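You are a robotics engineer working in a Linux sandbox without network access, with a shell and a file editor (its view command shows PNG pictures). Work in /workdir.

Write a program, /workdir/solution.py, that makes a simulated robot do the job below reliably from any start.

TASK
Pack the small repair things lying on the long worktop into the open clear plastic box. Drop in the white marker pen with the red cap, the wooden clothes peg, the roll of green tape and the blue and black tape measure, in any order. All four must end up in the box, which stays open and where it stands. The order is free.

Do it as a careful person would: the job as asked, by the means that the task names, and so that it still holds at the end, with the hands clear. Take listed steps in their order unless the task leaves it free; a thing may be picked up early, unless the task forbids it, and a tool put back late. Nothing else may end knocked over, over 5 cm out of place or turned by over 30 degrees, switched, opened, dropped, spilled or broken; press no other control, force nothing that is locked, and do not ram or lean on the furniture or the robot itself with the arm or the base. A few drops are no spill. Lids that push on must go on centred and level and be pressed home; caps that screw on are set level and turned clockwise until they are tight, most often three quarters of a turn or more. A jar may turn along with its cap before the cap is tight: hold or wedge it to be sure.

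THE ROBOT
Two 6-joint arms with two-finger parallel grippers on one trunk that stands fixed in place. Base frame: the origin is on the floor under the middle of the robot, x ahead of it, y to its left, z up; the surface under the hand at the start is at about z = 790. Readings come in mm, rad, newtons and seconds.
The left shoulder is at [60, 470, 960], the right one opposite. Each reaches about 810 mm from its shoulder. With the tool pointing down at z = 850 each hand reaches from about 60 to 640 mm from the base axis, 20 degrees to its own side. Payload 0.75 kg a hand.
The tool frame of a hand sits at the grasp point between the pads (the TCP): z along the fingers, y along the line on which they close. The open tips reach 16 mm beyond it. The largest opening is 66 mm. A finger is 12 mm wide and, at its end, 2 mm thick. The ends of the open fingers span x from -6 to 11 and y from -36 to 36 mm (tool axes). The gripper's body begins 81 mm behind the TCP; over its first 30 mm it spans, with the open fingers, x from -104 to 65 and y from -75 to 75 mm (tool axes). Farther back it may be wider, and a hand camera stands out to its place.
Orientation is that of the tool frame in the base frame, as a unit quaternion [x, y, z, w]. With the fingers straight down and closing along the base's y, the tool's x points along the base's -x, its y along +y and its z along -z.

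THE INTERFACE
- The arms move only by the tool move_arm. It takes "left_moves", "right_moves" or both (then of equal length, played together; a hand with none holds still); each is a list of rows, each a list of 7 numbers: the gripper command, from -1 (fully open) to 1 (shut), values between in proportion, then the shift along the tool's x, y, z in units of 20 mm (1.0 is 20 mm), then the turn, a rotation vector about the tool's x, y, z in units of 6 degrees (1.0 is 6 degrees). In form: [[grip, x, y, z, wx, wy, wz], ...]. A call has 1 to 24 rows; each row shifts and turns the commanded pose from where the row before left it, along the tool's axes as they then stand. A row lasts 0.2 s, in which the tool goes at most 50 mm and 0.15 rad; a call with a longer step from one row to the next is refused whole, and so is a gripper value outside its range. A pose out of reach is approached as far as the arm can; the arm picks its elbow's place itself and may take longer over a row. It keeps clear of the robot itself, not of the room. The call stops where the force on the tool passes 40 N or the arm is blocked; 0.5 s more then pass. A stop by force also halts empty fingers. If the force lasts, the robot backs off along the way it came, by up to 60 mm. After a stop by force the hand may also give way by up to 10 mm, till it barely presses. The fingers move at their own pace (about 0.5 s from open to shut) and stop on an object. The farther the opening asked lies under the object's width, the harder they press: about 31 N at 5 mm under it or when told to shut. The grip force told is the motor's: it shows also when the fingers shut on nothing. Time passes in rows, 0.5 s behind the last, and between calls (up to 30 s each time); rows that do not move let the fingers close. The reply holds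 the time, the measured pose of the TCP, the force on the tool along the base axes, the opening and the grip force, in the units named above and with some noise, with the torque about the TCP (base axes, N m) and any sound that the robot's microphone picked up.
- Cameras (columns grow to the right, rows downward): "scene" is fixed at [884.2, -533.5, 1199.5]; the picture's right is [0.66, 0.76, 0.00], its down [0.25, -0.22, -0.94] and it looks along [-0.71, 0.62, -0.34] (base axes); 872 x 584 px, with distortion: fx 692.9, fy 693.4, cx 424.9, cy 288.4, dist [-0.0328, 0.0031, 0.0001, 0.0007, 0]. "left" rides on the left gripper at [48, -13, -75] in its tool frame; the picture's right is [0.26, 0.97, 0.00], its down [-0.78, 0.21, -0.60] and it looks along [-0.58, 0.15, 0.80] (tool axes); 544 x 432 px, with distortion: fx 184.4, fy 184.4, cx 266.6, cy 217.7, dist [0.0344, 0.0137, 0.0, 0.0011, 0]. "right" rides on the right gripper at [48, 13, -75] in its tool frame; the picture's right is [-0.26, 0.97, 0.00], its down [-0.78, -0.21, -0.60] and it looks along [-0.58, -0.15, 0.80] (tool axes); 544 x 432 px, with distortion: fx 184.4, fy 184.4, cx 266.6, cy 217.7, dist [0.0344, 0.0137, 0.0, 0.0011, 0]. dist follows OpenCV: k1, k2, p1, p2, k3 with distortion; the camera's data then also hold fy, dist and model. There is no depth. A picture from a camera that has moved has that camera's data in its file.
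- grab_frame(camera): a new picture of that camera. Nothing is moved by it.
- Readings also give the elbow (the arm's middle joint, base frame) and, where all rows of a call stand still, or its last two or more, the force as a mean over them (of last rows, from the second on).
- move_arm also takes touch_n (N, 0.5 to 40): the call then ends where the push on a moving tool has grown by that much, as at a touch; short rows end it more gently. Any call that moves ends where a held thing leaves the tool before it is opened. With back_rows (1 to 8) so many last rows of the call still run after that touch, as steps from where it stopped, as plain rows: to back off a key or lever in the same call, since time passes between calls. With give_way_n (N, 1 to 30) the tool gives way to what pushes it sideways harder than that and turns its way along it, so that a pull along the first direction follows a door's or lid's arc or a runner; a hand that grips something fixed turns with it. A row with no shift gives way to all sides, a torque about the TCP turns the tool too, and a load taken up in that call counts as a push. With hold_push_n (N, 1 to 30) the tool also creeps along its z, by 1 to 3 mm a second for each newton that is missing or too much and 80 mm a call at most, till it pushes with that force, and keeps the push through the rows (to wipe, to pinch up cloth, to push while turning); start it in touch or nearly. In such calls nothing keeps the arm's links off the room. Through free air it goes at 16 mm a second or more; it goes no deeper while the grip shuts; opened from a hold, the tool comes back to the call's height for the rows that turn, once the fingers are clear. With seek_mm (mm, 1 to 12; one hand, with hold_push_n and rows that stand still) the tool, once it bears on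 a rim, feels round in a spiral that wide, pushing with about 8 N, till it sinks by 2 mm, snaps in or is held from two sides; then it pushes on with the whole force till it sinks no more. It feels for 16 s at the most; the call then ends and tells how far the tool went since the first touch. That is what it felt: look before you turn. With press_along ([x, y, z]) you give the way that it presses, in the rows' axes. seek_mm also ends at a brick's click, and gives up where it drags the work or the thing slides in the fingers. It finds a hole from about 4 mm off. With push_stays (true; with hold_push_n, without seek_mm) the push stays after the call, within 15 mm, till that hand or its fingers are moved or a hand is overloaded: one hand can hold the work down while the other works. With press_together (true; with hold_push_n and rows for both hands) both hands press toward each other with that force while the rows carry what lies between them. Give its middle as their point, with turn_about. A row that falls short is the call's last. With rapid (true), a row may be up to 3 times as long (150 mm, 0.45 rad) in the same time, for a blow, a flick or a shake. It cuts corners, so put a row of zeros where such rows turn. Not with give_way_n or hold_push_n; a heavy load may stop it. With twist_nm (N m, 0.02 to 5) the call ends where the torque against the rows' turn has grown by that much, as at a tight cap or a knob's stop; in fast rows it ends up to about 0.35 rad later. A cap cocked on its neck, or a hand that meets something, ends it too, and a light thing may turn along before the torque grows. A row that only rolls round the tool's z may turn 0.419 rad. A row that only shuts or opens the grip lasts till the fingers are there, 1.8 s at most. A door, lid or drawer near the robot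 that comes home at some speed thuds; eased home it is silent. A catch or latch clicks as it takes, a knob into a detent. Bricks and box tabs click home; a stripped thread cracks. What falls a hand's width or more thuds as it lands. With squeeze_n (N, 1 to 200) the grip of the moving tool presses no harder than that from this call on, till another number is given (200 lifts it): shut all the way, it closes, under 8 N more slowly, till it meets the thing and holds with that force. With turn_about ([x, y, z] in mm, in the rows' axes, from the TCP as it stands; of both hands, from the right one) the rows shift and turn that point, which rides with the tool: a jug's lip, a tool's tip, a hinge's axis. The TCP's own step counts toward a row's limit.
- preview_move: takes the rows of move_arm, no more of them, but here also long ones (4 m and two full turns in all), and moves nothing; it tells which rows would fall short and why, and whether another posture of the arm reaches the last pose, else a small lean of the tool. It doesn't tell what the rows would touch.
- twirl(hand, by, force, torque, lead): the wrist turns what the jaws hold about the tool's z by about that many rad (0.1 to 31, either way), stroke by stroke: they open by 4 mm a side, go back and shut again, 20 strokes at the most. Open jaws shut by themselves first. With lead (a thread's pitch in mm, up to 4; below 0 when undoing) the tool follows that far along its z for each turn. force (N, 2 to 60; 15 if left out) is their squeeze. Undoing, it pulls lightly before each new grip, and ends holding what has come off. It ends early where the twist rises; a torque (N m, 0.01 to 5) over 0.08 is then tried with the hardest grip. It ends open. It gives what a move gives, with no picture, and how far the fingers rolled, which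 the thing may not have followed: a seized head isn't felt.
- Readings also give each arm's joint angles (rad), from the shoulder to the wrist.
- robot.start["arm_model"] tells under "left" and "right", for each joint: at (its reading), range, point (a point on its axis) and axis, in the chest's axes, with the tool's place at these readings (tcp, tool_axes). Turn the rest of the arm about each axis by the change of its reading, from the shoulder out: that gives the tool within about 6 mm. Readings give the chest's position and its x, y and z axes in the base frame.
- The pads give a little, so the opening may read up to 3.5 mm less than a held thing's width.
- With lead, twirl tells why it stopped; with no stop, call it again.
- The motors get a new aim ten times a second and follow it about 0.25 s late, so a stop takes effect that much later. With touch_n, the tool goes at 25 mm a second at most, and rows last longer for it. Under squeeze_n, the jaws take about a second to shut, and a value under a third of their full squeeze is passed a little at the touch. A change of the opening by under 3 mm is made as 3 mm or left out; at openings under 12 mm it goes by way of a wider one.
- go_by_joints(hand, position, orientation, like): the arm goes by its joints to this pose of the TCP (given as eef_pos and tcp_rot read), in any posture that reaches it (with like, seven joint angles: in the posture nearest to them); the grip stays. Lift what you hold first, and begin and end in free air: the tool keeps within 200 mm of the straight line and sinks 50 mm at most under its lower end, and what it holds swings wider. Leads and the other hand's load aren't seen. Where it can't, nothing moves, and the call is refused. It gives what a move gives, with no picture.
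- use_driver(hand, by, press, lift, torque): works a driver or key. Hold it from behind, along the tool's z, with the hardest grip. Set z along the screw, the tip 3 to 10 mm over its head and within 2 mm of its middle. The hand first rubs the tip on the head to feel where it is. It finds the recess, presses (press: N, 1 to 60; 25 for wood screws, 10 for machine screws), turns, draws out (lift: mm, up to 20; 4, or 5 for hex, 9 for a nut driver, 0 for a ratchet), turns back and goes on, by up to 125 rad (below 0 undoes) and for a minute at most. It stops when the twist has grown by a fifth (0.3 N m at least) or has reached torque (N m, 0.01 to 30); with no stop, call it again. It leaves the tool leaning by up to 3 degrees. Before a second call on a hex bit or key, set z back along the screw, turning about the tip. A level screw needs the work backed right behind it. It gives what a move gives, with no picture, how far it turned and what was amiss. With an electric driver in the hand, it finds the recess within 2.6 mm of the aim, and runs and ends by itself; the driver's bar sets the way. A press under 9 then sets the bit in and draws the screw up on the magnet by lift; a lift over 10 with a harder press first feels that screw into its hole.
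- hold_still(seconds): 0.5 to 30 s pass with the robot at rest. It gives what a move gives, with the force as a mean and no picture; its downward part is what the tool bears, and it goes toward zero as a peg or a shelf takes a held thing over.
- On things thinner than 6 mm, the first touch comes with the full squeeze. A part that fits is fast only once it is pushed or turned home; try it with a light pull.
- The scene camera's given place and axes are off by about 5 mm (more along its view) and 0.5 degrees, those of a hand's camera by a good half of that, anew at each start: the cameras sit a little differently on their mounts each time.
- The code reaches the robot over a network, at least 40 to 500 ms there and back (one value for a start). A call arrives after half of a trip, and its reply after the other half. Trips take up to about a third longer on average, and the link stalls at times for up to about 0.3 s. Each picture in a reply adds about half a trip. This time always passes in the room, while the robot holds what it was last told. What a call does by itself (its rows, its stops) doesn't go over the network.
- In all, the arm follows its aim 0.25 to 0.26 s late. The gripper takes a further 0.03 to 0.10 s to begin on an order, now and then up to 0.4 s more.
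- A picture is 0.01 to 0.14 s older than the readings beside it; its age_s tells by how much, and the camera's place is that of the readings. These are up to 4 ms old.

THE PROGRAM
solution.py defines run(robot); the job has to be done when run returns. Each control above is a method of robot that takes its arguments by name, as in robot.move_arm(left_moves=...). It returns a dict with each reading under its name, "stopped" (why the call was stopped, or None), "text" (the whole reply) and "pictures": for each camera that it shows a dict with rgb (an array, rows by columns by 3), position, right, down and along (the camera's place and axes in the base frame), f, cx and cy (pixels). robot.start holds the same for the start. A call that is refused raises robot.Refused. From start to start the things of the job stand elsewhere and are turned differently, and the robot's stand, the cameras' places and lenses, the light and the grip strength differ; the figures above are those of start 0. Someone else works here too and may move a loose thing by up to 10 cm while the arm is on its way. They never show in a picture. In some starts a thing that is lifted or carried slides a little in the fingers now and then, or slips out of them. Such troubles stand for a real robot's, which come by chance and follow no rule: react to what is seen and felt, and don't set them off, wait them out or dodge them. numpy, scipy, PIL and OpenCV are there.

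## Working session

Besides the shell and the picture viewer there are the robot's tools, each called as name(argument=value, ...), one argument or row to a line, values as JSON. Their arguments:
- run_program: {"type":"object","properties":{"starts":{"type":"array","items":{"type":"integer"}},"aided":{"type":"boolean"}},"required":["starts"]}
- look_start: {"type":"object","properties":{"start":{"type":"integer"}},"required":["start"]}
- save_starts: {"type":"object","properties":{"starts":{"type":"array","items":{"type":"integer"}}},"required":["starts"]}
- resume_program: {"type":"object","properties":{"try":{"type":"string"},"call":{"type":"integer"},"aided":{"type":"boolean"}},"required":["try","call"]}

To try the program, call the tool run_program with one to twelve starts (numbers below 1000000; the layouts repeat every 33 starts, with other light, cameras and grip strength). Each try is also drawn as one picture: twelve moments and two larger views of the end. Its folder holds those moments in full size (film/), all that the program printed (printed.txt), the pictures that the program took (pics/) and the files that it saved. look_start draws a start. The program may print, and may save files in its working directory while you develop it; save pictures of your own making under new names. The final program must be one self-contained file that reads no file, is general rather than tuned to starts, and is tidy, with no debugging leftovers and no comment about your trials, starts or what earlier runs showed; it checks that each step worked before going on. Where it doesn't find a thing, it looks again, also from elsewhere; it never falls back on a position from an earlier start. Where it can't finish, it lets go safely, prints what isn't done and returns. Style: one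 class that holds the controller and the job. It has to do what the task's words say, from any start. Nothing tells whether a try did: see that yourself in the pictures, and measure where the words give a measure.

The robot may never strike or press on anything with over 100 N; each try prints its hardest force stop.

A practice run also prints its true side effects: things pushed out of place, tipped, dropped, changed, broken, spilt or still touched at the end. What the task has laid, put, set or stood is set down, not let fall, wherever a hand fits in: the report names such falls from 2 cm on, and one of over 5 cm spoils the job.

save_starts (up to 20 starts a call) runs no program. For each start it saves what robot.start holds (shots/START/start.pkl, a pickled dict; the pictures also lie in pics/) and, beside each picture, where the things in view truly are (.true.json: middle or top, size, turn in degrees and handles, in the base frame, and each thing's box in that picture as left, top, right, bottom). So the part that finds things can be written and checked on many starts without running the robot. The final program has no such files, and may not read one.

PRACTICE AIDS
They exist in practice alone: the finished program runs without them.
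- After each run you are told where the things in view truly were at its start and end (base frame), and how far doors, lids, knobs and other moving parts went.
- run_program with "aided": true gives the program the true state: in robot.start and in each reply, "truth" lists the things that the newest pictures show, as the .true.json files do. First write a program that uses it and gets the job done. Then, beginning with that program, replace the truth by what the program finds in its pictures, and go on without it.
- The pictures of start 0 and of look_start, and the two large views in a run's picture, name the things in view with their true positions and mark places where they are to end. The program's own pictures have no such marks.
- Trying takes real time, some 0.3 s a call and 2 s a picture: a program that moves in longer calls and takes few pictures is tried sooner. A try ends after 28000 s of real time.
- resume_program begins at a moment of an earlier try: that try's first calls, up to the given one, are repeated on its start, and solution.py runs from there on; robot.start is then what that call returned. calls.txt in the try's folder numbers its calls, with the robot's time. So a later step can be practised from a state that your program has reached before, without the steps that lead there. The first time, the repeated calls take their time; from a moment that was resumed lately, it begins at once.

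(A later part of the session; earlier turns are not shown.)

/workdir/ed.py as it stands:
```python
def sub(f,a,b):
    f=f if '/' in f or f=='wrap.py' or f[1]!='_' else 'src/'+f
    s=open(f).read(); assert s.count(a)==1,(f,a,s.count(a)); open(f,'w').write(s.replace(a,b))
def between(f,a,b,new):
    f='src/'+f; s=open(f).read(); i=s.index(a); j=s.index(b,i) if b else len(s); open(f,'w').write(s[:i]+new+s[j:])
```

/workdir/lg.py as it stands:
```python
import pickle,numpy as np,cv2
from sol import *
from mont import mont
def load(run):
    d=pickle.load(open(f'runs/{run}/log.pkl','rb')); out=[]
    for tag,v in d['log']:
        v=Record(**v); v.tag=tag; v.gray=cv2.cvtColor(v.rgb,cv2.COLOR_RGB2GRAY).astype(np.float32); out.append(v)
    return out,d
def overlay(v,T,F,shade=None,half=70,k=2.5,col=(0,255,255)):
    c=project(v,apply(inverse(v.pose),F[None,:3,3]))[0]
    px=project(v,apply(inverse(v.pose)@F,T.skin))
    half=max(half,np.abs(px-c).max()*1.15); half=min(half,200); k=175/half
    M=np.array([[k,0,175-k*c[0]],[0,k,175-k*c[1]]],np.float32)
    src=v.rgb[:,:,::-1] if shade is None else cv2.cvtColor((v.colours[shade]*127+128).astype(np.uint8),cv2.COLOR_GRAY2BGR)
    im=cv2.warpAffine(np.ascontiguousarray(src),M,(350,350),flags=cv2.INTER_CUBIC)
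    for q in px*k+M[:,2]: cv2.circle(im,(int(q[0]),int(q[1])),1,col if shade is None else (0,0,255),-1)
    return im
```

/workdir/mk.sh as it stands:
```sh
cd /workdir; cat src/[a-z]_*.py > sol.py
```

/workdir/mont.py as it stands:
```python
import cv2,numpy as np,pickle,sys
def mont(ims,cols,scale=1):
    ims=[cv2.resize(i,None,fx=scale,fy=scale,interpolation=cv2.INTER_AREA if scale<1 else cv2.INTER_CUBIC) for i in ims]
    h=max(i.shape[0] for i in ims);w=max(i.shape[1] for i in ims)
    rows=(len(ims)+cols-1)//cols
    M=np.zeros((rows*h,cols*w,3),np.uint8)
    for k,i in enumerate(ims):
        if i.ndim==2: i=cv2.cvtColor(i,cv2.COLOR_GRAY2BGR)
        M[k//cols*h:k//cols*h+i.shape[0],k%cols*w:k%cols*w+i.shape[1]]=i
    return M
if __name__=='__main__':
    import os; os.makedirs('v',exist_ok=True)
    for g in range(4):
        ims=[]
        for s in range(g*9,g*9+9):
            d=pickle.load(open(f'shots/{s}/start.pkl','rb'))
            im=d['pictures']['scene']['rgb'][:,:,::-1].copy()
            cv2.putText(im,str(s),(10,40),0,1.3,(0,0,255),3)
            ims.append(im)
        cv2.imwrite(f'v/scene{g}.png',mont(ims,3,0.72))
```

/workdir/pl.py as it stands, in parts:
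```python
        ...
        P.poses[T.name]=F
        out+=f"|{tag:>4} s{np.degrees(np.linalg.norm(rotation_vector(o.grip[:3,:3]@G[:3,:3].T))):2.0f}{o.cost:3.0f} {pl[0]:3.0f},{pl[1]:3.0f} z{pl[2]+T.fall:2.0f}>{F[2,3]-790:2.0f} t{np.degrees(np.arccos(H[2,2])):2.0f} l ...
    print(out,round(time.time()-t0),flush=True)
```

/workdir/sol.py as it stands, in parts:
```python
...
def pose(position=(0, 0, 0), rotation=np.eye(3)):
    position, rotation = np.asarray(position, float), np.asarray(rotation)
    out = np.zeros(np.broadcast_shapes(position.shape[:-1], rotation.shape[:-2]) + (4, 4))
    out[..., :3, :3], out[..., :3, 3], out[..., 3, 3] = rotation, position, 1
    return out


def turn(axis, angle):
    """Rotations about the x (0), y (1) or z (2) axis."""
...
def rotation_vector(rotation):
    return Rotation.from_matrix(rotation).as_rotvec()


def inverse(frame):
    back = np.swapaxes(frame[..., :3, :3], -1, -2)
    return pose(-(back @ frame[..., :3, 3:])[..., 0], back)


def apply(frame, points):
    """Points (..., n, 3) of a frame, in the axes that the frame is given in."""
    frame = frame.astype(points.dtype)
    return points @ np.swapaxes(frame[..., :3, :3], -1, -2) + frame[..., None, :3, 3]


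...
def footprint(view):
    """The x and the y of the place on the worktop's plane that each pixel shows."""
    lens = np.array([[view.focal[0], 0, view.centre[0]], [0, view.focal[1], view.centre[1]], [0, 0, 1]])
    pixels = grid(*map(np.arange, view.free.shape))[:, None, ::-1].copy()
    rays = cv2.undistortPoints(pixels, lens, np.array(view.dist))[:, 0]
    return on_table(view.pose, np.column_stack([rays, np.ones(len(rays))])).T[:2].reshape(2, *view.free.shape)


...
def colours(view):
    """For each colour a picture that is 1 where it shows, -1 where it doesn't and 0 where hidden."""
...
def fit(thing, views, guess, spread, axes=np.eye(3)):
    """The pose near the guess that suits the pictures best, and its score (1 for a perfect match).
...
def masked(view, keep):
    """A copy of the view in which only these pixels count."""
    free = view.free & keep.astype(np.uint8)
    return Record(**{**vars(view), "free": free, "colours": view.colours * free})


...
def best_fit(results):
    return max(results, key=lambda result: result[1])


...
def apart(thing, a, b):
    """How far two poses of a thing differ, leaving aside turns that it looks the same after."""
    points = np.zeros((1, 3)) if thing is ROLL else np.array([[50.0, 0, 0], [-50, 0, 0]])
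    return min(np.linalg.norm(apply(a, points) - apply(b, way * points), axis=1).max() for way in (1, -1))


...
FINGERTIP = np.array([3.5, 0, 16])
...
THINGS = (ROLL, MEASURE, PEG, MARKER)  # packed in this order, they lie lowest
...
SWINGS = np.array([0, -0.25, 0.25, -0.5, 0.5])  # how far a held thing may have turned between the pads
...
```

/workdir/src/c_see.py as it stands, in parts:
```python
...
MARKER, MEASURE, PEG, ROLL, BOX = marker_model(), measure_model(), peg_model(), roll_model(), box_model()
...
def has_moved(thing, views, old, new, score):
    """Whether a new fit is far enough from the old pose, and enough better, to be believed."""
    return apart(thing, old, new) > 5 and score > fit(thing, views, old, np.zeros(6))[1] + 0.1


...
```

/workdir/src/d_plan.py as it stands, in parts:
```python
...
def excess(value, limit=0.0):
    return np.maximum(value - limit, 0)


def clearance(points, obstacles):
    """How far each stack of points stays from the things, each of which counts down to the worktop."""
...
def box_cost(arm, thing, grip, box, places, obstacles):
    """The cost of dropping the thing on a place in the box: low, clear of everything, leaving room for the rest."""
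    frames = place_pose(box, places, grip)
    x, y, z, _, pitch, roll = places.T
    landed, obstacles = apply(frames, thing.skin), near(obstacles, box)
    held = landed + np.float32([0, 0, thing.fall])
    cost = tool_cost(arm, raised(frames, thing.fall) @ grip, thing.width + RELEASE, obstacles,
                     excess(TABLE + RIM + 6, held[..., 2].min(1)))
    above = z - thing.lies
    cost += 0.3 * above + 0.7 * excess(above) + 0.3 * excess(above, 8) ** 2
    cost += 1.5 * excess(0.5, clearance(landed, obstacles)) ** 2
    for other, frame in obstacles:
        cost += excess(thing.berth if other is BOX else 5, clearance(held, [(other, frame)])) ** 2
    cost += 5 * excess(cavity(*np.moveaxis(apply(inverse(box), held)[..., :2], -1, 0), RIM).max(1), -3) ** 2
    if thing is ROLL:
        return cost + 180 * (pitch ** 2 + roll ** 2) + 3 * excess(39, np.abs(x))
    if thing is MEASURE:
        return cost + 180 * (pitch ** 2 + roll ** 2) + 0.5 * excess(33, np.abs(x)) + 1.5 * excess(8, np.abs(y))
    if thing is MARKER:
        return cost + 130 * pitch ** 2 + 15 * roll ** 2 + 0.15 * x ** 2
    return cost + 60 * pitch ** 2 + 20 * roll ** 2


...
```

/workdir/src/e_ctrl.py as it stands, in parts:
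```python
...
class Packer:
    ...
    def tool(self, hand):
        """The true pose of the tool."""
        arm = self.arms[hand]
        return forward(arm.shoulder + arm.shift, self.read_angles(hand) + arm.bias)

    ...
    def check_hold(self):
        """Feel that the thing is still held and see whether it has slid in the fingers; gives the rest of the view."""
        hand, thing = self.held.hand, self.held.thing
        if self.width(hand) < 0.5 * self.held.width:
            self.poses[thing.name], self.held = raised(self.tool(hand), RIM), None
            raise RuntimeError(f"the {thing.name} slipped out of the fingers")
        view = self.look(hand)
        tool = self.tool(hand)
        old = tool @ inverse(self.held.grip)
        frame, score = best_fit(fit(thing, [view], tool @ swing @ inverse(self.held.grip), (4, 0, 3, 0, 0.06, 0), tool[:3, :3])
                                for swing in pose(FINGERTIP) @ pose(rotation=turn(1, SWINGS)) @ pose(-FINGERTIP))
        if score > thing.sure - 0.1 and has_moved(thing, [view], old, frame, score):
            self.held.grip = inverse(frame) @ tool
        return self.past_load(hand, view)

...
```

View /workdir/v/a.png

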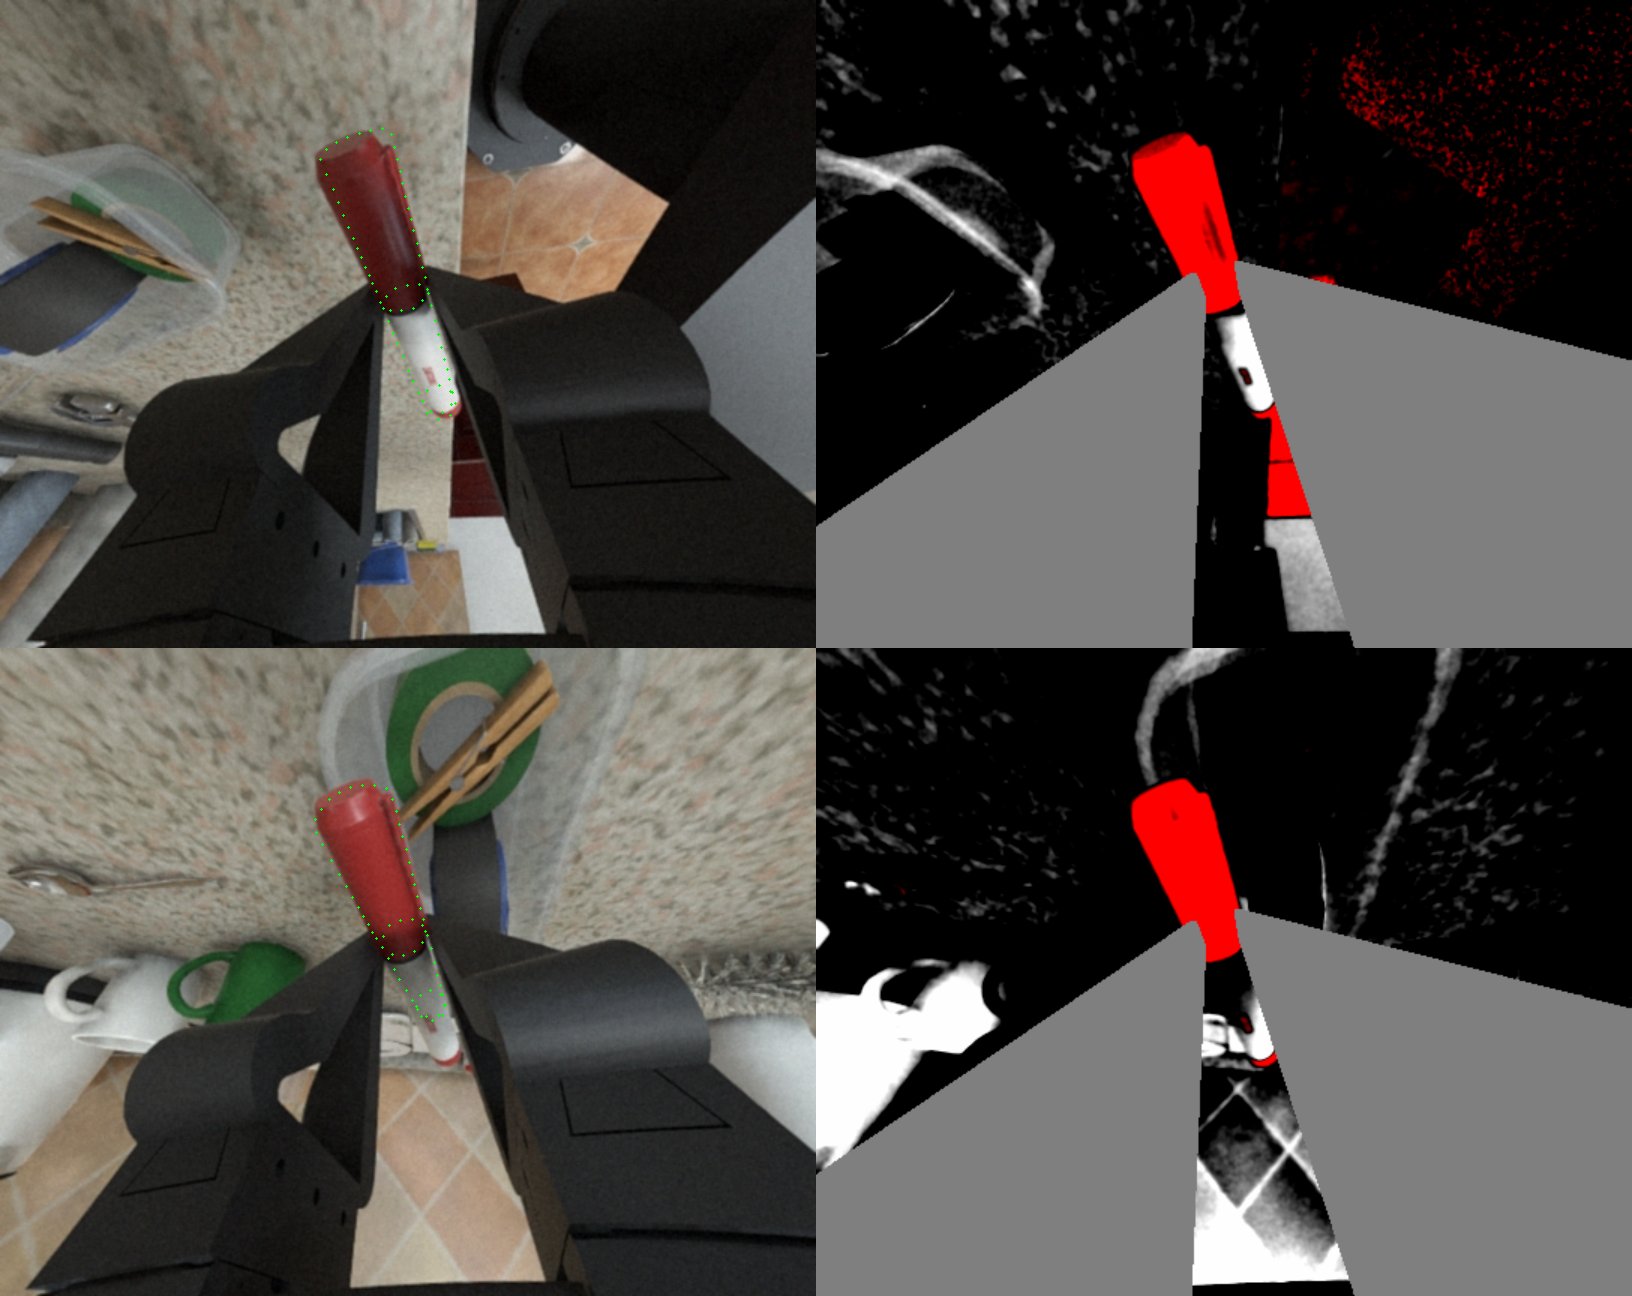

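```bash
cd /workdir; cat > h2.py <<'E'
from lg import *
import sys,glob,os
N={'marker pen':'marker pen','tape measure':'tape measure','clothes peg':'clothes peg','roll of tape':'insulating tape'}
TH={t.name:t for t in THINGS}
for run in [os.path.basename(p) for a in sys.argv[1:] for p in sorted(glob.glob('runs/'+a))]:
    try: vs,d=load(run)
    except Exception as e: continue
    prev=None; print(run)
    for k,v in enumerate(vs):
        h=getattr(v,'held',None)
        if not h: prev=None; continue
        name,grip=h; thing=TH[name]
        t=v.truth.get(N[name])
        if not t: continue
        if prev is None: g0=grip; n=0
        prev=name
        F=v.tool@inverse(g0); low=apply(F,thing.skin)[:,2].min()-790
        if low<75 or n>=2: continue
        n+=1
        v.colours=colours(v); out=''
        for m in (masked(v,footprint(v)[0]>d['front']+3),v):
            R=v.tool[:3,:3]
            _,s0=fit(thing,[m],F,np.zeros(6))
            _,s1=fit(thing,[m],F,(1,.7,1,.01,.01,.02),R)
            G,sc=best_fit(fit(thing,[m],v.tool@sw@inverse(g0),(4,.7,3,.01,.06,.02),R) for sw in pose(FINGERTIP)@pose(rotation=turn(1,SWINGS))@pose(-FINGERTIP))
            D=inverse(v.tool)@G; D0=inverse(g0)
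            out+=' | %.2f %.2f %.2f g %.2f ap %4.1f d %s p%3.0f'%(s0,s1,sc,sc-s1,apart(thing,F,G),(D-D0)[[0,2],3].round(0),np.degrees(rotation_vector(D[:3,:3]@g0[:3,:3]))[1])
        e=np.array(t['centre'])-F[:3,3]
        print('  %3d %-6s'%(k,name[:6]),out,'true',(v.tool[:3,:3].T@e).round(0)[[0,2]],'ez %.0f'%e[2],'tilt',t['tilt'],'%.0f'%np.degrees(np.arccos(F[2,2])))
E
(OMP_NUM_THREADS=1 python h2.py "011_start[1-5]" > /tmp/a.txt 2>&1 & OMP_NUM_THREADS=1 python h2.py "011_start[6-8]" "01[2-8]*" > /tmp/b.txt 2>&1; wait); cat /tmp/a.txt /tmp/b.txt
```

```text
011_start1
   14 marker  | -0.00 -0.00 -0.00 g 0.00 ap  0.0 d [0. 0.] p -0 | -0.00 -0.00 -0.00 g 0.00 ap  0.0 d [0. 0.] p -0 true [3. 1.] ez -1 tilt 1 0
   15 marker  | -0.00 -0.00 -0.00 g 0.00 ap  0.0 d [0. 0.] p  0 | -0.00 -0.00 -0.00 g 0.00 ap  0.0 d [0. 0.] p  0 true [-3. -0.] ez 1 tilt 13 13
   24 tape m  | -0.00 -0.00 -0.00 g 0.00 ap  0.0 d [-0.  0.] p -0 | -0.00 -0.00 -0.00 g 0.00 ap  0.0 d [-0.  0.] p -0 true [1. 1.] ez -1 tilt 2 1
   25 tape m  | -0.00 -0.00 -0.00 g 0.00 ap  0.0 d [ 0. -0.] p -0 | -0.00 -0.00 -0.00 g 0.00 ap  0.0 d [ 0. -0.] p -0 true [-3.  1.] ez -1 tilt 1 1
   34 roll o  | -0.00 -0.00 -0.00 g 0.00 ap  0.0 d [-0.  0.] p -0 | -0.00 -0.00 -0.00 g 0.00 ap  0.0 d [-0.  0.] p -0 true [ 2. -1.] ez 1 tilt 1 1
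   35 roll o  | -0.00 -0.00 -0.00 g 0.00 ap  0.0 d [0. 0.] p  0 | -0.00 -0.00 -0.00 g 0.00 ap  0.0 d [0. 0.] p  0 true [-3. -2.] ez 1 tilt 20 20
   44 clothe  | -0.00 -0.00 -0.00 g 0.00 ap  0.0 d [ 0. -0.] p  0 | -0.00 -0.00 -0.00 g 0.00 ap  0.0 d [ 0. -0.] p  0 true [ 2. -2.] ez 2 tilt 1 0
   45 clothe  | -0.00 -0.00 -0.00 g 0.00 ap  0.0 d [ 0. -0.] p  0 | -0.00 -0.00 -0.00 g 0.00 ap  0.0 d [ 0. -0.] p  0 true [-3. -2.] ez 2 tilt 6 6
011_start2
   17 marker  | -0.00 -0.00 -0.00 g 0.00 ap  0.0 d [-0. -0.] p  0 | -0.00 -0.00 -0.00 g 0.00 ap  0.0 d [-0. -0.] p  0 true [ 3. -1.] ez 1 tilt 1 1
   18 marker  | -0.00 -0.00 -0.00 g 0.00 ap  0.0 d [-0.  0.] p  0 | -0.00 -0.00 -0.00 g 0.00 ap  0.0 d [-0.  0.] p  0 true [ 2. -2.] ez 1 tilt 13 13
   28 marker  | -0.00 -0.00 -0.00 g 0.00 ap  0.0 d [ 0. -0.] p  0 | -0.00 -0.00 -0.00 g 0.00 ap  0.0 d [ 0. -0.] p  0 true [3. 0.] ez -0 tilt 1 1
   29 marker  | -0.00 -0.00 -0.00 g 0.00 ap  0.0 d [ 0. -0.] p  0 | -0.00 -0.00 -0.00 g 0.00 ap  0.0 d [ 0. -0.] p  0 true [ 2. -0.] ez 0 tilt 8 8
   40 tape m  | -0.00 -0.00 -0.00 g 0.00 ap  0.0 d [-0. -0.] p  0 | -0.00 -0.00 0.20 g 0.20 ap 20.5 d [8. 3.] p 18 true [-4. -7.] ez 7 tilt 0 1
   41 tape m  | -0.00 -0.00 -0.00 g 0.00 ap  0.0 d [0. 0.] p  0 | -0.00 -0.00 -0.00 g 0.00 ap  0.0 d [0. 0.] p  0 true [-3. -7.] ez 7 tilt 2 3
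   50 roll o  | -0.00 -0.00 -0.00 g 0.00 ap  0.0 d [ 0. -0.] p -0 | -0.00 -0.00 -0.00 g 0.00 ap  0.0 d [ 0. -0.] p -0 true [-3. -3.] ez 3 tilt 1 0
   51 roll o  | -0.00 -0.00 -0.00 g 0.00 ap  0.0 d [0. 0.] p -0 | -0.00 -0.00 -0.00 g 0.00 ap  0.0 d [0. 0.] p -0 true [ 1. -3.] ez 2 tilt 21 22
   69 roll o  | -0.00 -0.00 -0.00 g 0.00 ap  0.0 d [-0.  0.] p -0 | -0.00 -0.00 -0.00 g 0.00 ap  0.0 d [-0.  0.] p -0 true [ 1. -1.] ez 1 tilt 1 1
   70 roll o  | -0.00 -0.00 -0.00 g 0.00 ap  0.0 d [ 0. -0.] p -0 | -0.00 -0.00 -0.00 g 0.00 ap  0.0 d [ 0. -0.] p -0 true [3. 0.] ez -0 tilt 4 4
011_start3
   14 marker  | -0.00 -0.00 0.33 g 0.33 ap 21.3 d [ 2. -7.] p-16 | -0.00 -0.00 0.33 g 0.33 ap 22.0 d [ 2. -7.] p-17 true [-3. -0.] ez 0 tilt 1 0
   15 marker  | -0.00 -0.00 0.22 g 0.22 ap 20.7 d [ 5. -1.] p-21 | -0.00 -0.00 0.22 g 0.22 ap 21.3 d [ 6. -1.] p-22 true [-2. -0.] ez 1 tilt 12 12
   24 tape m  | -0.00 -0.00 -0.00 g 0.00 ap  0.0 d [-0. -0.] p -0 | -0.00 -0.00 0.64 g 0.64 ap 14.0 d [ 0. -2.] p 14 true [2. 3.] ez -2 tilt 1 1
   25 tape m  | -0.00 -0.00 -0.00 g 0.00 ap  0.0 d [-0. -0.] p  0 | -0.00 -0.00 -0.00 g 0.00 ap  0.0 d [-0. -0.] p  0 true [5. 6.] ez -5 tilt 1 1
   34 roll o  | -0.00 -0.00 -0.00 g 0.00 ap  0.0 d [0. 0.] p  0 | -0.00 -0.00 -0.00 g 0.00 ap  0.0 d [0. 0.] p  0 true [-1.  1.] ez -1 tilt 1 0
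   35 roll o  | -0.00 -0.00 -0.00 g 0.00 ap  0.0 d [ 0. -0.] p -0 | -0.00 -0.00 -0.00 g 0.00 ap  0.0 d [ 0. -0.] p -0 true [-1.  3.] ez -3 tilt 34 34
   44 clothe  | -0.00 -0.00 -0.00 g 0.00 ap  0.0 d [ 0. -0.] p  0 | -0.00 -0.00 -0.00 g 0.00 ap  0.0 d [ 0. -0.] p  0 true [-2. -1.] ez 1 tilt 1 1
   45 clothe  | -0.00 -0.00 -0.00 g 0.00 ap  0.0 d [ 0. -0.] p -0 | -0.00 -0.00 -0.00 g 0.00 ap  0.0 d [ 0. -0.] p -0 true [-1. -1.] ez 1 tilt 12 12
011_start4
   14 marker  | -0.00 -0.00 0.24 g 0.24 ap 28.6 d [-1. -6.] p-26 | -0.00 -0.00 0.26 g 0.26 ap 29.1 d [-1. -8.] p-24 true [ 5. -3.] ez 1 tilt 0 0
   15 marker  | -0.00 -0.00 0.36 g 0.36 ap 21.6 d [ 1. -9.] p-14 | -0.00 -0.00 0.35 g 0.35 ap 21.4 d [ 0. -9.] p-15 true [ 2. -2.] ez 2 tilt 11 11
   24 tape m  | -0.00 -0.00 -0.00 g 0.00 ap  0.0 d [ 0. -0.] p -0 | -0.00 -0.00 0.41 g 0.41 ap 17.3 d [-7. -2.] p 14 true [-9.  0.] ez 1 tilt 1 1
   25 tape m  | -0.00 -0.00 -0.00 g 0.00 ap  0.0 d [-0.  0.] p  0 | -0.00 -0.00 -0.00 g 0.00 ap  0.0 d [-0.  0.] p  0 true [-3.  0.] ez 1 tilt 3 4
   34 roll o  | -0.00 -0.00 -0.00 g 0.00 ap  0.0 d [ 0. -0.] p  0 | -0.00 -0.00 -0.00 g 0.00 ap  0.0 d [ 0. -0.] p  0 true [2. 1.] ez -1 tilt 0 0
   35 roll o  | -0.00 -0.00 -0.00 g 0.00 ap  0.0 d [ 0. -0.] p  0 | -0.00 -0.00 -0.00 g 0.00 ap  0.0 d [ 0. -0.] p  0 true [ 1. -0.] ez -1 tilt 22 22
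   44 clothe  | -0.00 -0.00 -0.00 g 0.00 ap  0.0 d [-0. -0.] p  0 | -0.00 -0.00 -0.00 g 0.00 ap  0.0 d [-0. -0.] p  0 true [ 1. -1.] ez 1 tilt 0 1
   45 clothe  | -0.00 -0.00 -0.00 g 0.00 ap  0.0 d [-0.  0.] p  0 | -0.00 -0.00 -0.00 g 0.00 ap  0.0 d [-0.  0.] p  0 true [-1. -1.] ez 1 tilt 7 6
011_start5
   14 marker  | -0.00 -0.00 -0.00 g 0.00 ap  0.0 d [-0.  0.] p  0 | -0.00 -0.00 -0.00 g 0.00 ap  0.0 d [-0.  0.] p  0 true [ 1. -1.] ez 1 tilt 0 0
   15 marker  | -0.00 -0.00 -0.00 g 0.00 ap  0.0 d [ 0. -0.] p  0 | -0.00 -0.00 -0.00 g 0.00 ap  0.0 d [ 0. -0.] p  0 true [ 3. -1.] ez 0 tilt 13 13
   24 tape m  | -0.00 -0.00 -0.00 g 0.00 ap  0.0 d [ 0. -0.] p  0 | -0.00 -0.00 -0.00 g 0.00 ap  0.0 d [ 0. -0.] p  0 true [-3. -2.] ez 2 tilt 1 1
   25 tape m  | -0.00 -0.00 -0.00 g 0.00 ap  0.0 d [ 0. -0.] p -0 | -0.00 -0.00 -0.00 g 0.00 ap  0.0 d [ 0. -0.] p -0 true [-5. -2.] ez 2 tilt 5 5
   34 roll o  | -0.00 -0.00 -0.00 g 0.00 ap  0.0 d [ 0. -0.] p -0 | -0.00 -0.00 -0.00 g 0.00 ap  0.0 d [ 0. -0.] p -0 true [-1.  0.] ez -0 tilt 1 1
   35 roll o  | -0.00 -0.00 -0.00 g 0.00 ap  0.0 d [-0. -0.] p -0 | -0.00 -0.00 -0.00 g 0.00 ap  0.0 d [-0. -0.] p -0 true [-4.  1.] ez -1 tilt 5 5
   43 roll o  | -0.00 -0.00 -0.00 g 0.00 ap  0.0 d [-0.  0.] p -0 | -0.00 -0.00 -0.00 g 0.00 ap  0.0 d [-0.  0.] p -0 true [-0. -3.] ez 3 tilt 0 1
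   44 roll o  | -0.00 -0.00 -0.00 g 0.00 ap  0.0 d [-0.  0.] p -0 | -0.00 -0.00 -0.00 g 0.00 ap  0.0 d [-0.  0.] p -0 true [-1. -3.] ez 2 tilt 9 10
   64 roll o  | -0.00 -0.00 -0.00 g 0.00 ap  0.0 d [-0. -0.] p -0 | -0.00 -0.00 -0.00 g 0.00 ap  0.0 d [-0. -0.] p -0 true [ 2. -2.] ez 2 tilt 1 1
   65 roll o  | -0.00 -0.00 -0.00 g 0.00 ap  0.0 d [-0. -0.] p  0 | -0.00 -0.00 -0.00 g 0.00 ap  0.0 d [-0. -0.] p  0 true [-0. -2.] ez 2 tilt 5 5
   80 clothe  | -0.00 -0.00 -0.00 g 0.00 ap  0.0 d [0. 0.] p -0 | -0.00 -0.00 -0.00 g 0.00 ap  0.0 d [0. 0.] p -0 true [ 3. -1.] ez 1 tilt 0 0
   81 clothe  | -0.00 -0.00 -0.00 g 0.00 ap  0.0 d [0. 0.] p  0 | -0.00 -0.00 -0.00 g 0.00 ap  0.0 d [0. 0.] p  0 true [-1. -2.] ez 2 tilt 8 7
   90 clothe  | -0.00 -0.00 -0.00 g 0.00 ap  0.0 d [0. 0.] p  0 | -0.00 -0.00 -0.00 g 0.00 ap  0.0 d [0. 0.] p  0 true [-2.  1.] ez -1 tilt 3 7
   91 clothe  | -0.00 -0.00 -0.00 g 0.00 ap  0.0 d [-0.  0.] p  0 | -0.00 -0.00 -0.00 g 0.00 ap  0.0 d [-0.  0.] p  0 true [2. 1.] ez -2 tilt 16 13
011_start6
   27 marker  | -0.00 -0.00 0.21 g 0.21 ap 24.0 d [-7.  1.] p-24 | -0.00 -0.00 -0.00 g 0.00 ap  0.0 d [0. 0.] p -0 true [-2. -1.] ez 1 tilt 1 0
   28 marker  | -0.00 -0.00 -0.00 g 0.00 ap  0.0 d [0. 0.] p -0 | -0.00 -0.00 -0.00 g 0.00 ap  0.0 d [0. 0.] p -0 true [-3. -1.] ez 1 tilt 5 4
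   36 marker  | -0.00 -0.00 0.27 g 0.27 ap 22.2 d [9. 0.] p-22 | -0.00 -0.00 0.39 g 0.39 ap 10.5 d [-0. -7.] p -4 true [-1.  1.] ez -2 tilt 3 1
   37 marker  | -0.00 -0.00 0.23 g 0.23 ap 22.3 d [ 8. -1.] p-22 | -0.00 -0.00 0.24 g 0.24 ap 23.3 d [9. 1.] p-24 true [-2.  2.] ez -3 tilt 7 7
   46 tape m  | -0.00 -0.00 -0.00 g 0.00 ap  0.0 d [ 0. -0.] p  0 | -0.00 -0.00 -0.00 g 0.00 ap  0.0 d [ 0. -0.] p  0 true [3. 6.] ez -6 tilt 1 1
   47 tape m  | -0.00 -0.00 0.58 g 0.58 ap 15.7 d [-1.  6.] p 11 | -0.00 -0.00 -0.00 g 0.00 ap  0.0 d [ 0. -0.] p -0 true [-2.  9.] ez -9 tilt 6 6
   56 roll o  | -0.00 -0.00 -0.00 g 0.00 ap  0.0 d [-0. -0.] p  0 | -0.00 -0.00 -0.00 g 0.00 ap  0.0 d [-0. -0.] p  0 true [-4.  0.] ez -0 tilt 1 1
   57 roll o  | -0.00 -0.00 -0.00 g 0.00 ap  0.0 d [-0. -0.] p -0 | -0.00 -0.00 -0.00 g 0.00 ap  0.0 d [-0. -0.] p -0 true [-0.  1.] ez -1 tilt 15 15
   77 roll o  | -0.00 -0.00 -0.00 g 0.00 ap  0.0 d [0. 0.] p -0 | -0.00 -0.00 -0.00 g 0.00 ap  0.0 d [0. 0.] p -0 true [-3. -2.] ez 2 tilt 1 1
   78 roll o  | -0.00 -0.00 -0.00 g 0.00 ap  0.0 d [0. 0.] p -0 | -0.00 -0.00 -0.00 g 0.00 ap  0.0 d [0. 0.] p -0 true [-1. -1.] ez 2 tilt 26 27
   87 clothe  | -0.00 -0.00 -0.00 g 0.00 ap  0.0 d [-0.  0.] p  0 | -0.00 -0.00 -0.00 g 0.00 ap  0.0 d [-0.  0.] p  0 true [-0.  0.] ez -0 tilt 1 1
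   88 clothe  | -0.00 -0.00 -0.00 g 0.00 ap  0.0 d [-0.  0.] p -0 | -0.00 -0.00 -0.00 g 0.00 ap  0.0 d [-0.  0.] p -0 true [-2.  1.] ez -0 tilt 14 13
   97 clothe  | -0.00 -0.00 -0.00 g 0.00 ap  0.0 d [ 0. -0.] p  0 | -0.00 -0.00 -0.00 g 0.00 ap  0.0 d [ 0. -0.] p  0 true [3. 4.] ez -1 tilt 25 25
   98 clothe  | -0.00 -0.00 -0.00 g 0.00 ap  0.0 d [ 0. -0.] p -0 | -0.00 -0.00 -0.00 g 0.00 ap  0.0 d [ 0. -0.] p -0 true [3. 3.] ez -2 tilt 14 14
011_start7
   14 marker  | -0.00 -0.00 0.42 g 0.42 ap  6.5 d [ 4. -1.] p -5 | -0.00 -0.00 0.43 g 0.43 ap  4.6 d [ 1. -3.] p -2 true [3. 0.] ez -0 tilt 1 1
   15 marker  | -0.00 -0.00 -0.00 g 0.00 ap  0.0 d [0. 0.] p -0 | -0.00 -0.00 0.45 g 0.45 ap  4.9 d [ 1. -2.] p -3 true [1. 1.] ez -1 tilt 17 17
   38 tape m  | -0.00 -0.00 -0.00 g 0.00 ap  0.0 d [-0. -0.] p -0 | -0.00 -0.00 -0.00 g 0.00 ap  0.0 d [-0. -0.] p -0 true [-6. -7.] ez 8 tilt 1 2
   39 tape m  | -0.00 -0.00 -0.00 g 0.00 ap  0.0 d [0. 0.] p  0 | -0.00 -0.00 -0.00 g 0.00 ap  0.0 d [0. 0.] p  0 true [-10.  -6.] ez 9 tilt 6 7
   48 roll o  | -0.00 -0.00 -0.00 g 0.00 ap  0.0 d [-0.  0.] p -0 | -0.00 -0.00 -0.00 g 0.00 ap  0.0 d [-0.  0.] p -0 true [ 3. -2.] ez 2 tilt 0 1
   49 roll o  | -0.00 -0.00 -0.00 g 0.00 ap  0.0 d [-0.  0.] p  0 | -0.00 -0.00 -0.00 g 0.00 ap  0.0 d [-0.  0.] p  0 true [ 1. -0.] ez 2 tilt 33 33
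   58 clothe  | -0.00 -0.00 -0.00 g 0.00 ap  0.0 d [-0. -0.] p -0 | -0.00 -0.00 -0.00 g 0.00 ap  0.0 d [-0. -0.] p -0 true [ 2. -4.] ez 4 tilt 1 0
   59 clothe  | -0.00 -0.00 -0.00 g 0.00 ap  0.0 d [-0.  0.] p -0 | -0.00 -0.00 -0.00 g 0.00 ap  0.0 d [-0.  0.] p -0 true [ 4. -3.] ez 4 tilt 17 16
011_start8
   14 marker  | -0.00 -0.00 -0.00 g 0.00 ap  0.0 d [-0.  0.] p  0 | -0.00 -0.00 -0.00 g 0.00 ap  0.0 d [-0.  0.] p  0 true [-1. -0.] ez 0 tilt 1 1
   15 marker  | -0.00 -0.00 -0.00 g 0.00 ap  0.0 d [-0. -0.] p -0 | -0.00 -0.00 -0.00 g 0.00 ap  0.0 d [-0. -0.] p -0 true [-2.  0.] ez 0 tilt 3 3
   23 marker  | -0.00 -0.00 0.28 g 0.28 ap 23.9 d [ 4. -3.] p-23 | -0.00 -0.00 0.29 g 0.29 ap 23.9 d [ 4. -2.] p-24 true [-5.  1.] ez -1 tilt 4 0
   24 marker  | -0.00 -0.00 0.45 g 0.45 ap  8.4 d [-3. -6.] p -2 | -0.00 -0.00 0.43 g 0.43 ap  8.1 d [-0. -5.] p -4 true [-4.  2.] ez -3 tilt 11 11
   33 tape m  | -0.00 -0.00 -0.00 g 0.00 ap  0.0 d [-0.  0.] p  0 | -0.00 -0.00 -0.00 g 0.00 ap  0.0 d [-0.  0.] p  0 true [ 2. -7.] ez 8 tilt 0 1
   34 tape m  | -0.00 -0.00 -0.00 g 0.00 ap  0.0 d [0. 0.] p -0 | -0.00 -0.00 -0.00 g 0.00 ap  0.0 d [0. 0.] p -0 true [ 5. -5.] ez 7 tilt 5 4
   43 tape m  | -0.00 -0.00 0.67 g 0.67 ap 18.0 d [-6.  4.] p 14 | -0.00 -0.00 0.60 g 0.60 ap 24.2 d [-6.  4.] p 23 true [-9. 14.] ez -13 tilt 24 22
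   44 tape m  | 0.53 -0.00 0.61 g 0.61 ap 19.0 d [-7.  2.] p 18 | 0.53 -0.00 0.61 g 0.61 ap 21.1 d [-7.  2.] p 21 true [-8. 13.] ez -14 tilt 9 4
   53 roll o  | -0.00 -0.00 -0.00 g 0.00 ap  0.0 d [ 0. -0.] p  0 | -0.00 -0.00 -0.00 g 0.00 ap  0.0 d [ 0. -0.] p  0 true [1. 1.] ez -1 tilt 2 0
   54 roll o  | -0.00 -0.00 -0.00 g 0.00 ap  0.0 d [0. 0.] p  0 | -0.00 -0.00 -0.00 g 0.00 ap  0.0 d [0. 0.] p  0 true [-3.  1.] ez -1 tilt 5 7
   68 clothe  | -0.00 -0.00 -0.00 g 0.00 ap  0.0 d [-0. -0.] p -0 | -0.00 -0.00 -0.00 g 0.00 ap  0.0 d [-0. -0.] p -0 true [-5. -2.] ez 2 tilt 0 1
   69 clothe  | -0.00 -0.00 -0.00 g 0.00 ap  0.0 d [-0.  0.] p -0 | -0.00 -0.00 -0.00 g 0.00 ap  0.0 d [-0.  0.] p -0 true [-3. -2.] ez 3 tilt 5 4
   77 clothe  | -0.00 -0.00 -0.00 g 0.00 ap  0.0 d [ 0. -0.] p  0 | -0.00 -0.00 -0.00 g 0.00 ap  0.0 d [ 0. -0.] p  0 true [ 2. -1.] ez 2 tilt 1 1
   78 clothe  | -0.00 -0.00 -0.00 g 0.00 ap  0.0 d [0. 0.] p  0 | -0.00 -0.00 -0.00 g 0.00 ap  0.0 d [0. 0.] p  0 true [1. 0.] ez -0 tilt 14 9
014_start1
   17 roll o  | 0.79 0.93 0.95 g 0.02 ap  1.8 d [-1. -1.] p -7 | 0.79 0.93 0.95 g 0.02 ap  1.7 d [-1. -1.] p -7 true [-4. -0.] ez 2 tilt 3 0
   18 roll o  | 0.80 0.93 0.95 g 0.02 ap  3.0 d [-1. -3.] p -4 | 0.80 0.93 0.95 g 0.02 ap  1.7 d [-1. -1.] p -8 true [-3. -0.] ez 1 tilt 4 6
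   27 tape m  | 0.48 0.56 0.60 g 0.04 ap  8.0 d [ 2. -6.] p  2 | 0.50 0.60 0.61 g 0.02 ap  6.2 d [ 3. -3.] p  2 true [ 2. -0.] ez 0 tilt 1 0
   28 tape m  | 0.67 0.77 0.80 g 0.03 ap  6.4 d [ 4. -3.] p -1 | 0.67 0.76 0.76 g -0.00 ap  6.8 d [ 2. -2.] p  4 true [ 0. -1.] ez 1 tilt 4 4
   37 marker  | 0.43 0.45 0.49 g 0.04 ap  8.3 d [2. 1.] p -8 | 0.43 0.46 0.47 g 0.01 ap  7.2 d [-0. -4.] p  3 true [2. 1.] ez -1 tilt 0 0
   38 marker  | 0.51 0.56 0.55 g -0.01 ap  6.9 d [0. 3.] p -4 | 0.51 0.57 0.55 g -0.02 ap  6.0 d [-0.  1.] p -5 true [-3. -0.] ez 1 tilt 18 18
   47 clothe  | 0.48 0.63 0.74 g 0.12 ap 41.7 d [ 3. 11.] p 35 | 0.48 0.63 0.72 g 0.09 ap 42.5 d [ 4. 12.] p 35 true [ 2. -1.] ez 1 tilt 1 0
   48 clothe  | 0.51 0.59 0.66 g 0.08 ap 26.4 d [1. 6.] p 24 | 0.51 0.58 0.67 g 0.09 ap 26.8 d [1. 6.] p 23 true [-3.  0.] ez 0 tilt 8 8
014_start4
   17 roll o  | 0.88 0.91 0.94 g 0.03 ap  0.4 d [ 0. -0.] p -5 | 0.88 0.91 0.95 g 0.03 ap  0.4 d [-0. -0.] p -5 true [ 3. -0.] ez -0 tilt 1 0
   18 roll o  | 0.88 0.91 0.96 g 0.04 ap  0.5 d [ 0. -0.] p -3 | 0.88 0.93 0.97 g 0.04 ap  0.8 d [ 0. -1.] p -2 true [ 2. -1.] ez 1 tilt 5 5
   27 tape m  | 0.74 0.77 0.80 g 0.02 ap 17.2 d [-4.  4.] p 17 | 0.74 0.78 0.80 g 0.01 ap  2.4 d [-1.  0.] p  0 true [ 3. -1.] ez 0 tilt 1 1
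   28 tape m  | 0.64 0.65 0.67 g 0.01 ap  7.7 d [-3.  1.] p  8 | 0.64 0.67 0.69 g 0.02 ap 11.5 d [ 3. -3.] p-10 true [ 1. -1.] ez 1 tilt 1 1
   41 marker  | 0.52 0.57 0.57 g 0.00 ap  5.3 d [-0.  2.] p -3 | 0.54 0.60 0.58 g -0.02 ap  5.5 d [-0. -0.] p -6 true [ 4. -0.] ez 0 tilt 0 1
   42 marker  | 0.57 0.63 0.60 g -0.03 ap 11.5 d [-1.  6.] p -6 | 0.57 0.63 0.63 g 0.00 ap  2.4 d [-0.  1.] p -1 true [ 1. -1.] ez 1 tilt 23 23
   55 clothe  | 0.56 0.59 0.61 g 0.02 ap  2.8 d [-1.  2.] p  0 | 0.56 0.59 0.65 g 0.06 ap  3.9 d [-1.  0.] p  4 true [ 4. -1.] ez -1 tilt 0 0
   56 clothe  | 0.48 0.51 0.59 g 0.09 ap 39.6 d [7. 8.] p 33 | 0.48 0.51 0.56 g 0.05 ap  7.4 d [-1. -2.] p  6 true [ 0. -1.] ez 0 tilt 14 14
016_start16
   17 roll o  | 0.93 0.97 0.99 g 0.02 ap  1.1 d [-1. -0.] p-12 | 0.93 0.97 0.99 g 0.02 ap  1.0 d [-1. -0.] p-12 true [-2. -1.] ez 0 tilt 1 1
   18 roll o  | 0.94 0.98 0.99 g 0.01 ap  1.0 d [-0. -1.] p-11 | 0.94 0.97 0.99 g 0.02 ap  1.1 d [-1. -0.] p-12 true [-1. -0.] ez -0 tilt 9 9
   27 tape m  | 0.81 0.84 0.83 g -0.01 ap  5.1 d [-0. -1.] p -4 | 0.81 0.83 0.85 g 0.02 ap  1.5 d [-1. -0.] p  0 true [ 2. -1.] ez 0 tilt 1 1
   28 tape m  | 0.79 0.81 0.82 g 0.01 ap  7.6 d [ 1. -2.] p -7 | 0.79 0.81 0.81 g 0.01 ap  3.2 d [-1. -1.] p  2 true [ 2. -2.] ez 1 tilt 1 1
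   54 clothe  | 0.60 0.76 0.75 g -0.01 ap  4.8 d [1. 3.] p  2 | 0.60 0.76 0.73 g -0.03 ap  6.6 d [2. 1.] p  5 true [ 3. -3.] ez 1 tilt 10 8
   55 clothe  | 0.55 0.75 0.82 g 0.07 ap 12.0 d [3. 2.] p  9 | 0.55 0.75 0.75 g -0.00 ap 14.3 d [5. 2.] p 10 true [ 3. -3.] ez 1 tilt 7 5
   64 marker  | 0.44 0.46 0.47 g 0.01 ap  1.4 d [1. 0.] p -1 | 0.44 0.46 0.46 g -0.00 ap  5.7 d [2. 0.] p -5 true [-2. -0.] ez -0 tilt 1 1
   65 marker  | 0.46 0.47 0.47 g -0.00 ap  6.3 d [2. 2.] p -5 | 0.46 0.47 0.48 g 0.01 ap  4.1 d [2. 1.] p -3 true [-2. -1.] ez 1 tilt 24 24
018_start49
   17 roll o  | 0.85 0.91 0.93 g 0.02 ap  2.0 d [-1. -2.] p-22 | 0.85 0.91 0.93 g 0.02 ap  2.0 d [-0. -2.] p-22 true [-3.  0.] ez -1 tilt 1 1
   18 roll o  | 0.90 0.96 0.98 g 0.02 ap  0.7 d [-0. -0.] p -8 | 0.90 0.96 0.98 g 0.02 ap  0.8 d [-0. -1.] p -8 true [-1.  0.] ez -1 tilt 9 9
   27 tape m  | 0.81 0.83 0.82 g -0.01 ap 15.9 d [ 2. -3.] p-16 | 0.81 0.81 0.85 g 0.04 ap  6.0 d [-1. -1.] p -6 true [ 2. -1.] ez 0 tilt 1 1
   28 tape m  | 0.78 0.78 0.77 g -0.01 ap  6.7 d [ 1. -1.] p -7 | 0.78 0.78 0.78 g -0.00 ap  6.3 d [-0. -1.] p -6 true [ 2. -1.] ez -0 tilt 3 2
   37 clothe  | 0.60 0.83 0.92 g 0.09 ap 10.3 d [-1.  5.] p  6 | 0.60 0.83 0.86 g 0.03 ap  7.3 d [-3.  5.] p  2 true [-1. -0.] ez 0 tilt 8 8
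   38 clothe  | 0.58 0.90 0.99 g 0.09 ap 11.4 d [-1.  6.] p  7 | 0.58 0.90 0.97 g 0.07 ap 11.1 d [-1.  6.] p  7 true [-1. -1.] ez 1 tilt 2 3
   48 marker  | 0.45 0.47 0.52 g 0.04 ap 15.4 d [2. 9.] p -7 | 0.45 0.47 0.54 g 0.06 ap 14.5 d [2. 9.] p -6 true [ 2. -0.] ez -0 tilt 0 0
   49 marker  | 0.53 0.56 0.61 g 0.05 ap 14.8 d [2. 9.] p -7 | 0.53 0.57 0.61 g 0.04 ap 14.7 d [2. 9.] p -7 true [ 1. -0.] ez -0 tilt 6 6
   58 marker  | 0.48 0.67 0.63 g -0.04 ap  2.9 d [ 1. -1.] p  1 | 0.48 0.66 0.64 g -0.02 ap 22.6 d [4. 6.] p 18 true [ 1. -2.] ez 1 tilt 7 2
   59 marker  | 0.42 0.50 0.61 g 0.11 ap 20.2 d [4. 5.] p 15 | 0.42 0.49 0.61 g 0.12 ap 20.3 d [4. 5.] p 15 true [ 3. -2.] ez 0 tilt 12 16
```

```bash
cd /workdir; cat > /tmp/e3.py <<'E'
import sys; sys.path.insert(0,'/workdir')
from ed import *
sub('c_see.py','''    return apart(thing, old, new) > 5 and score > fit(thing, views, old, np.zeros(6))[1] + 0.1''','''    return apart(thing, old, new) > 5 and score > fit(thing, views, old, (1, 1, 1, 0.01, 0.01, 0.02))[1] + 0.15''')
sub('e_ctrl.py','''        frame, score = best_fit(fit(thing, [view], tool @ swing @ inverse(self.held.grip), (4, 0, 3, 0, 0.06, 0), tool[:3, :3])
                                for swing in pose(FINGERTIP) @ pose(rotation=turn(1, SWINGS)) @ pose(-FINGERTIP))
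''','''        swung = tool @ pose(FINGERTIP, turn(1, SWINGS)) @ pose(-FINGERTIP) @ inverse(self.held.grip)
        frame, score = best_fit(fit(thing, [view], guess, (4, 0.7, 3, 0.01, 0.06, 0.02), tool[:3, :3])
                                for guess in swung)
''')
sub('d_plan.py','''        return cost + 130 * pitch ** 2 + 15 * roll ** 2 + 0.15 * x ** 2''','''        return (cost + 130 * pitch ** 2 + 15 * roll ** 2 + 0.15 * x ** 2
                + 0.6 * excess(5, clearance(landed, [(BOX, box)])) ** 2)''')
sub('/workdir/pl.py','''{pl[0]:3.0f},{pl[1]:3.0f} z''','''{pl[0]:3.0f},{pl[1]:3.0f},{(np.degrees(pl[3])+90)%180-90:3.0f} z''')
E
python /tmp/e3.py && sh mk.sh; (OMP_NUM_THREADS=1 python pl.py "range(0,33,4)" > /tmp/pa.txt & OMP_NUM_THREADS=1 python pl.py "[2,6,10,11,19,26,30,31]" > /tmp/pb.txt; wait); cat /tmp/pa.txt /tmp/pb.txt | cut -d'|' -f1,3,5
```

```text
 0 |   r s 1 21  30,  8, 11 z46>37 t 2 l34 c6/2 409/578|   l s 1  9  -1,-21, -1 z66>44 t19 l23 c4/4 330/568 13
 4 |   l s 1  7 -33, -8, -8 z46>37 t 2 l24 c6/2 555/560|   l s10 12   1, 20, -2 z66>42 t 5 l28 c4/4 398/568 12
 8 |   r s 5 18  33,  8, -5 z45>37 t 0 l22 c6/2 580/511|   l s 3 20  -0,-20,  0 z70>43 t24 l34 c4/5 420/578 15
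12 |   r s 1  2  33, -8, -7 z45>37 t 0 l 8 c6/2 453/554|   l s 5  6  -1, 19,  2 z66>44 t12 l14 c4/5 470/568 16
16 |   r s 0 13 -29, -8, 10 z46>37 t 3 l32 c6/2 462/566|l29r s10 11   0, 21, -1 z66>45 t 7 l17 c4/5 540/568 18
20 |   l s 0  2  35, -8, 14 z46>37 t 1 l13 c5/2 437/559|   l s 2  8  -1, 20,  2 z68>39 t15 l17 c4/4 285/568 12
24 |   r s 0  3 -33, -8,  3 z46>37 t 1 l15 c4/2 563/559|   l s 2 11   2, 20, -2 z66>41 t19 l26 c4/4 327/568 10
28 |   r s 3 11  33,  8,  5 z46>37 t 1 l19 c4/2 576/555|   l s 1 12  -0,-20, -1 z69>43 t24 l29 c4/5 437/569 10
32 |   l s 0  6 -32,  8, 17 z46>37 t 2 l19 c6/1 475/560|   l s 2  8   2,-20,  4 z67>45 t13 l13 c4/5 346/568 12
 2 |   l s 0  1  33, -8, -0 z46>37 t 1 l 1 c4/3 542/548|   l s 1  3  -1, 20,  2 z66>45 t 2 l 5 c4/5 368/543 17
 6 |   r s 1  7  34,  8, -3 z46>37 t 3 l 8 c4/2 562/569|   l s 1 14  -2,-19, -3 z67>46 t 9 l34 c4/4 391/569 17
10 |   l s 0  3  35, -8, 11 z46>37 t 0 l15 c5/2 445/559|   l s 2 11  -2, 20,  2 z67>45 t11 l19 c4/5 358/568 15
11 |   r s 0 13 -32,  8, -1 z46>37 t 1 l34 c4/2 435/561|   l s 0  7   1,-18,  3 z67>45 t23 l23 c4/5 461/568 12
19 |l29r s 0  9 -35,  8, 14 z46>37 t 5 l23 c7/1 514/563|l25r s 1  6   2,-20,  3 z66>44 t11 l10 c5/5 539/568 27
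26 |   l s 1 16  33, -8, 17 z46>37 t 3 l33 c4/1 490/568|   l s 0 12  -2, 19,  4 z67>37 t20 l27 c4/5 327/568 11
30 |   l s 0  5 -34, -8, -2 z46>37 t 2 l20 c4/2 536/559|   l s 3 18   2, 20, -2 z66>43 t18 l28 c4/4 349/567 14
31 |   r s 2 29 -33,  8, 25 z53>37 t 7 l28 c4/2 533/575|   l s11 24   2,-19,  5 z70>49 t27 l34 c4/5 369/574 12
```

```bash
cd /workdir; cat > /tmp/e4.py <<'E'
import sys; sys.path.insert(0,'/workdir')
from ed import *
sub('d_plan.py','''        return cost + 180 * (pitch ** 2 + roll ** 2) + 0.5 * excess(33, np.abs(x)) + 1.5 * excess(8, np.abs(y))''','''        aside = apply(inverse(box), landed)[..., 1]
        past_middle = np.minimum(aside.max(1), -aside.min(1))
        return cost + 180 * (pitch ** 2 + roll ** 2) + 0.5 * excess(31, np.abs(x)) + 1.5 * excess(past_middle, 8)''')
E
python /tmp/e4.py && sh mk.sh; (OMP_NUM_THREADS=1 python pl.py "[0,16,20,32,4]" > /tmp/pa.txt & OMP_NUM_THREADS=1 python pl.py "[10,19,26,31]" > /tmp/pb.txt; wait); cat /tmp/pa.txt /tmp/pb.txt | cut -d'|' -f1,3,5
```

```text
 0 |   r s 1 25  31,-10,  5 z52>37 t 4 l34 c4/2 421/578|   l s 0  3  -1, 19,  1 z66>45 t14 l15 c5/5 345/568 15
16 |   r s 0 13 -31,  8, -0 z46>37 t 2 l32 c4/2 460/568|   l s 1 16   1,-19,  2 z69>43 t31 l34 c4/5 481/569 13
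20 |   r s 1  2  32,  8, -0 z46>37 t 0 l 2 c4/2 563/558|   l s 2 10  -2,-18, -1 z69>45 t20 l24 c4/5 289/568 13
32 |   l s 0  7 -33, -8,  0 z46>37 t 2 l18 c4/2 474/564|   l s 2  8   1, 19, -1 z67>46 t20 l20 c5/5 347/568 12
 4 |   l s 0  7 -35,  8,  0 z46>37 t 1 l21 c4/2 515/559|   l s10 14   0,-20,  1 z68>47 t 7 l31 c4/5 401/569 12
10 |   l s 0  3  33,  8, -0 z46>37 t 1 l15 c4/2 446/559|   l s 2 14  -2,-21,  0 z66>39 t10 l24 c4/4 356/567 18
19 |   l s 1 30 -38,  8, -1 z51>37 t 6 l37 c4/2 449/579|l24r s 1  4   1,-20,  1 z65>43 t10 l 9 c4/5 535/568 25
26 |   l s 0 18  31,-11,  8 z46>37 t 5 l33 c4/2 479/573|   l s 1  9  -1, 16,  4 z66>43 t20 l29 c4/5 331/568 11
31 |   r s 1 33 -31, 12, 14 z54>37 t 3 l34 c4/2 362/578|   l s 8 28   1,-15,  5 z67>46 t27 l32 c6/5 366/583 12
```

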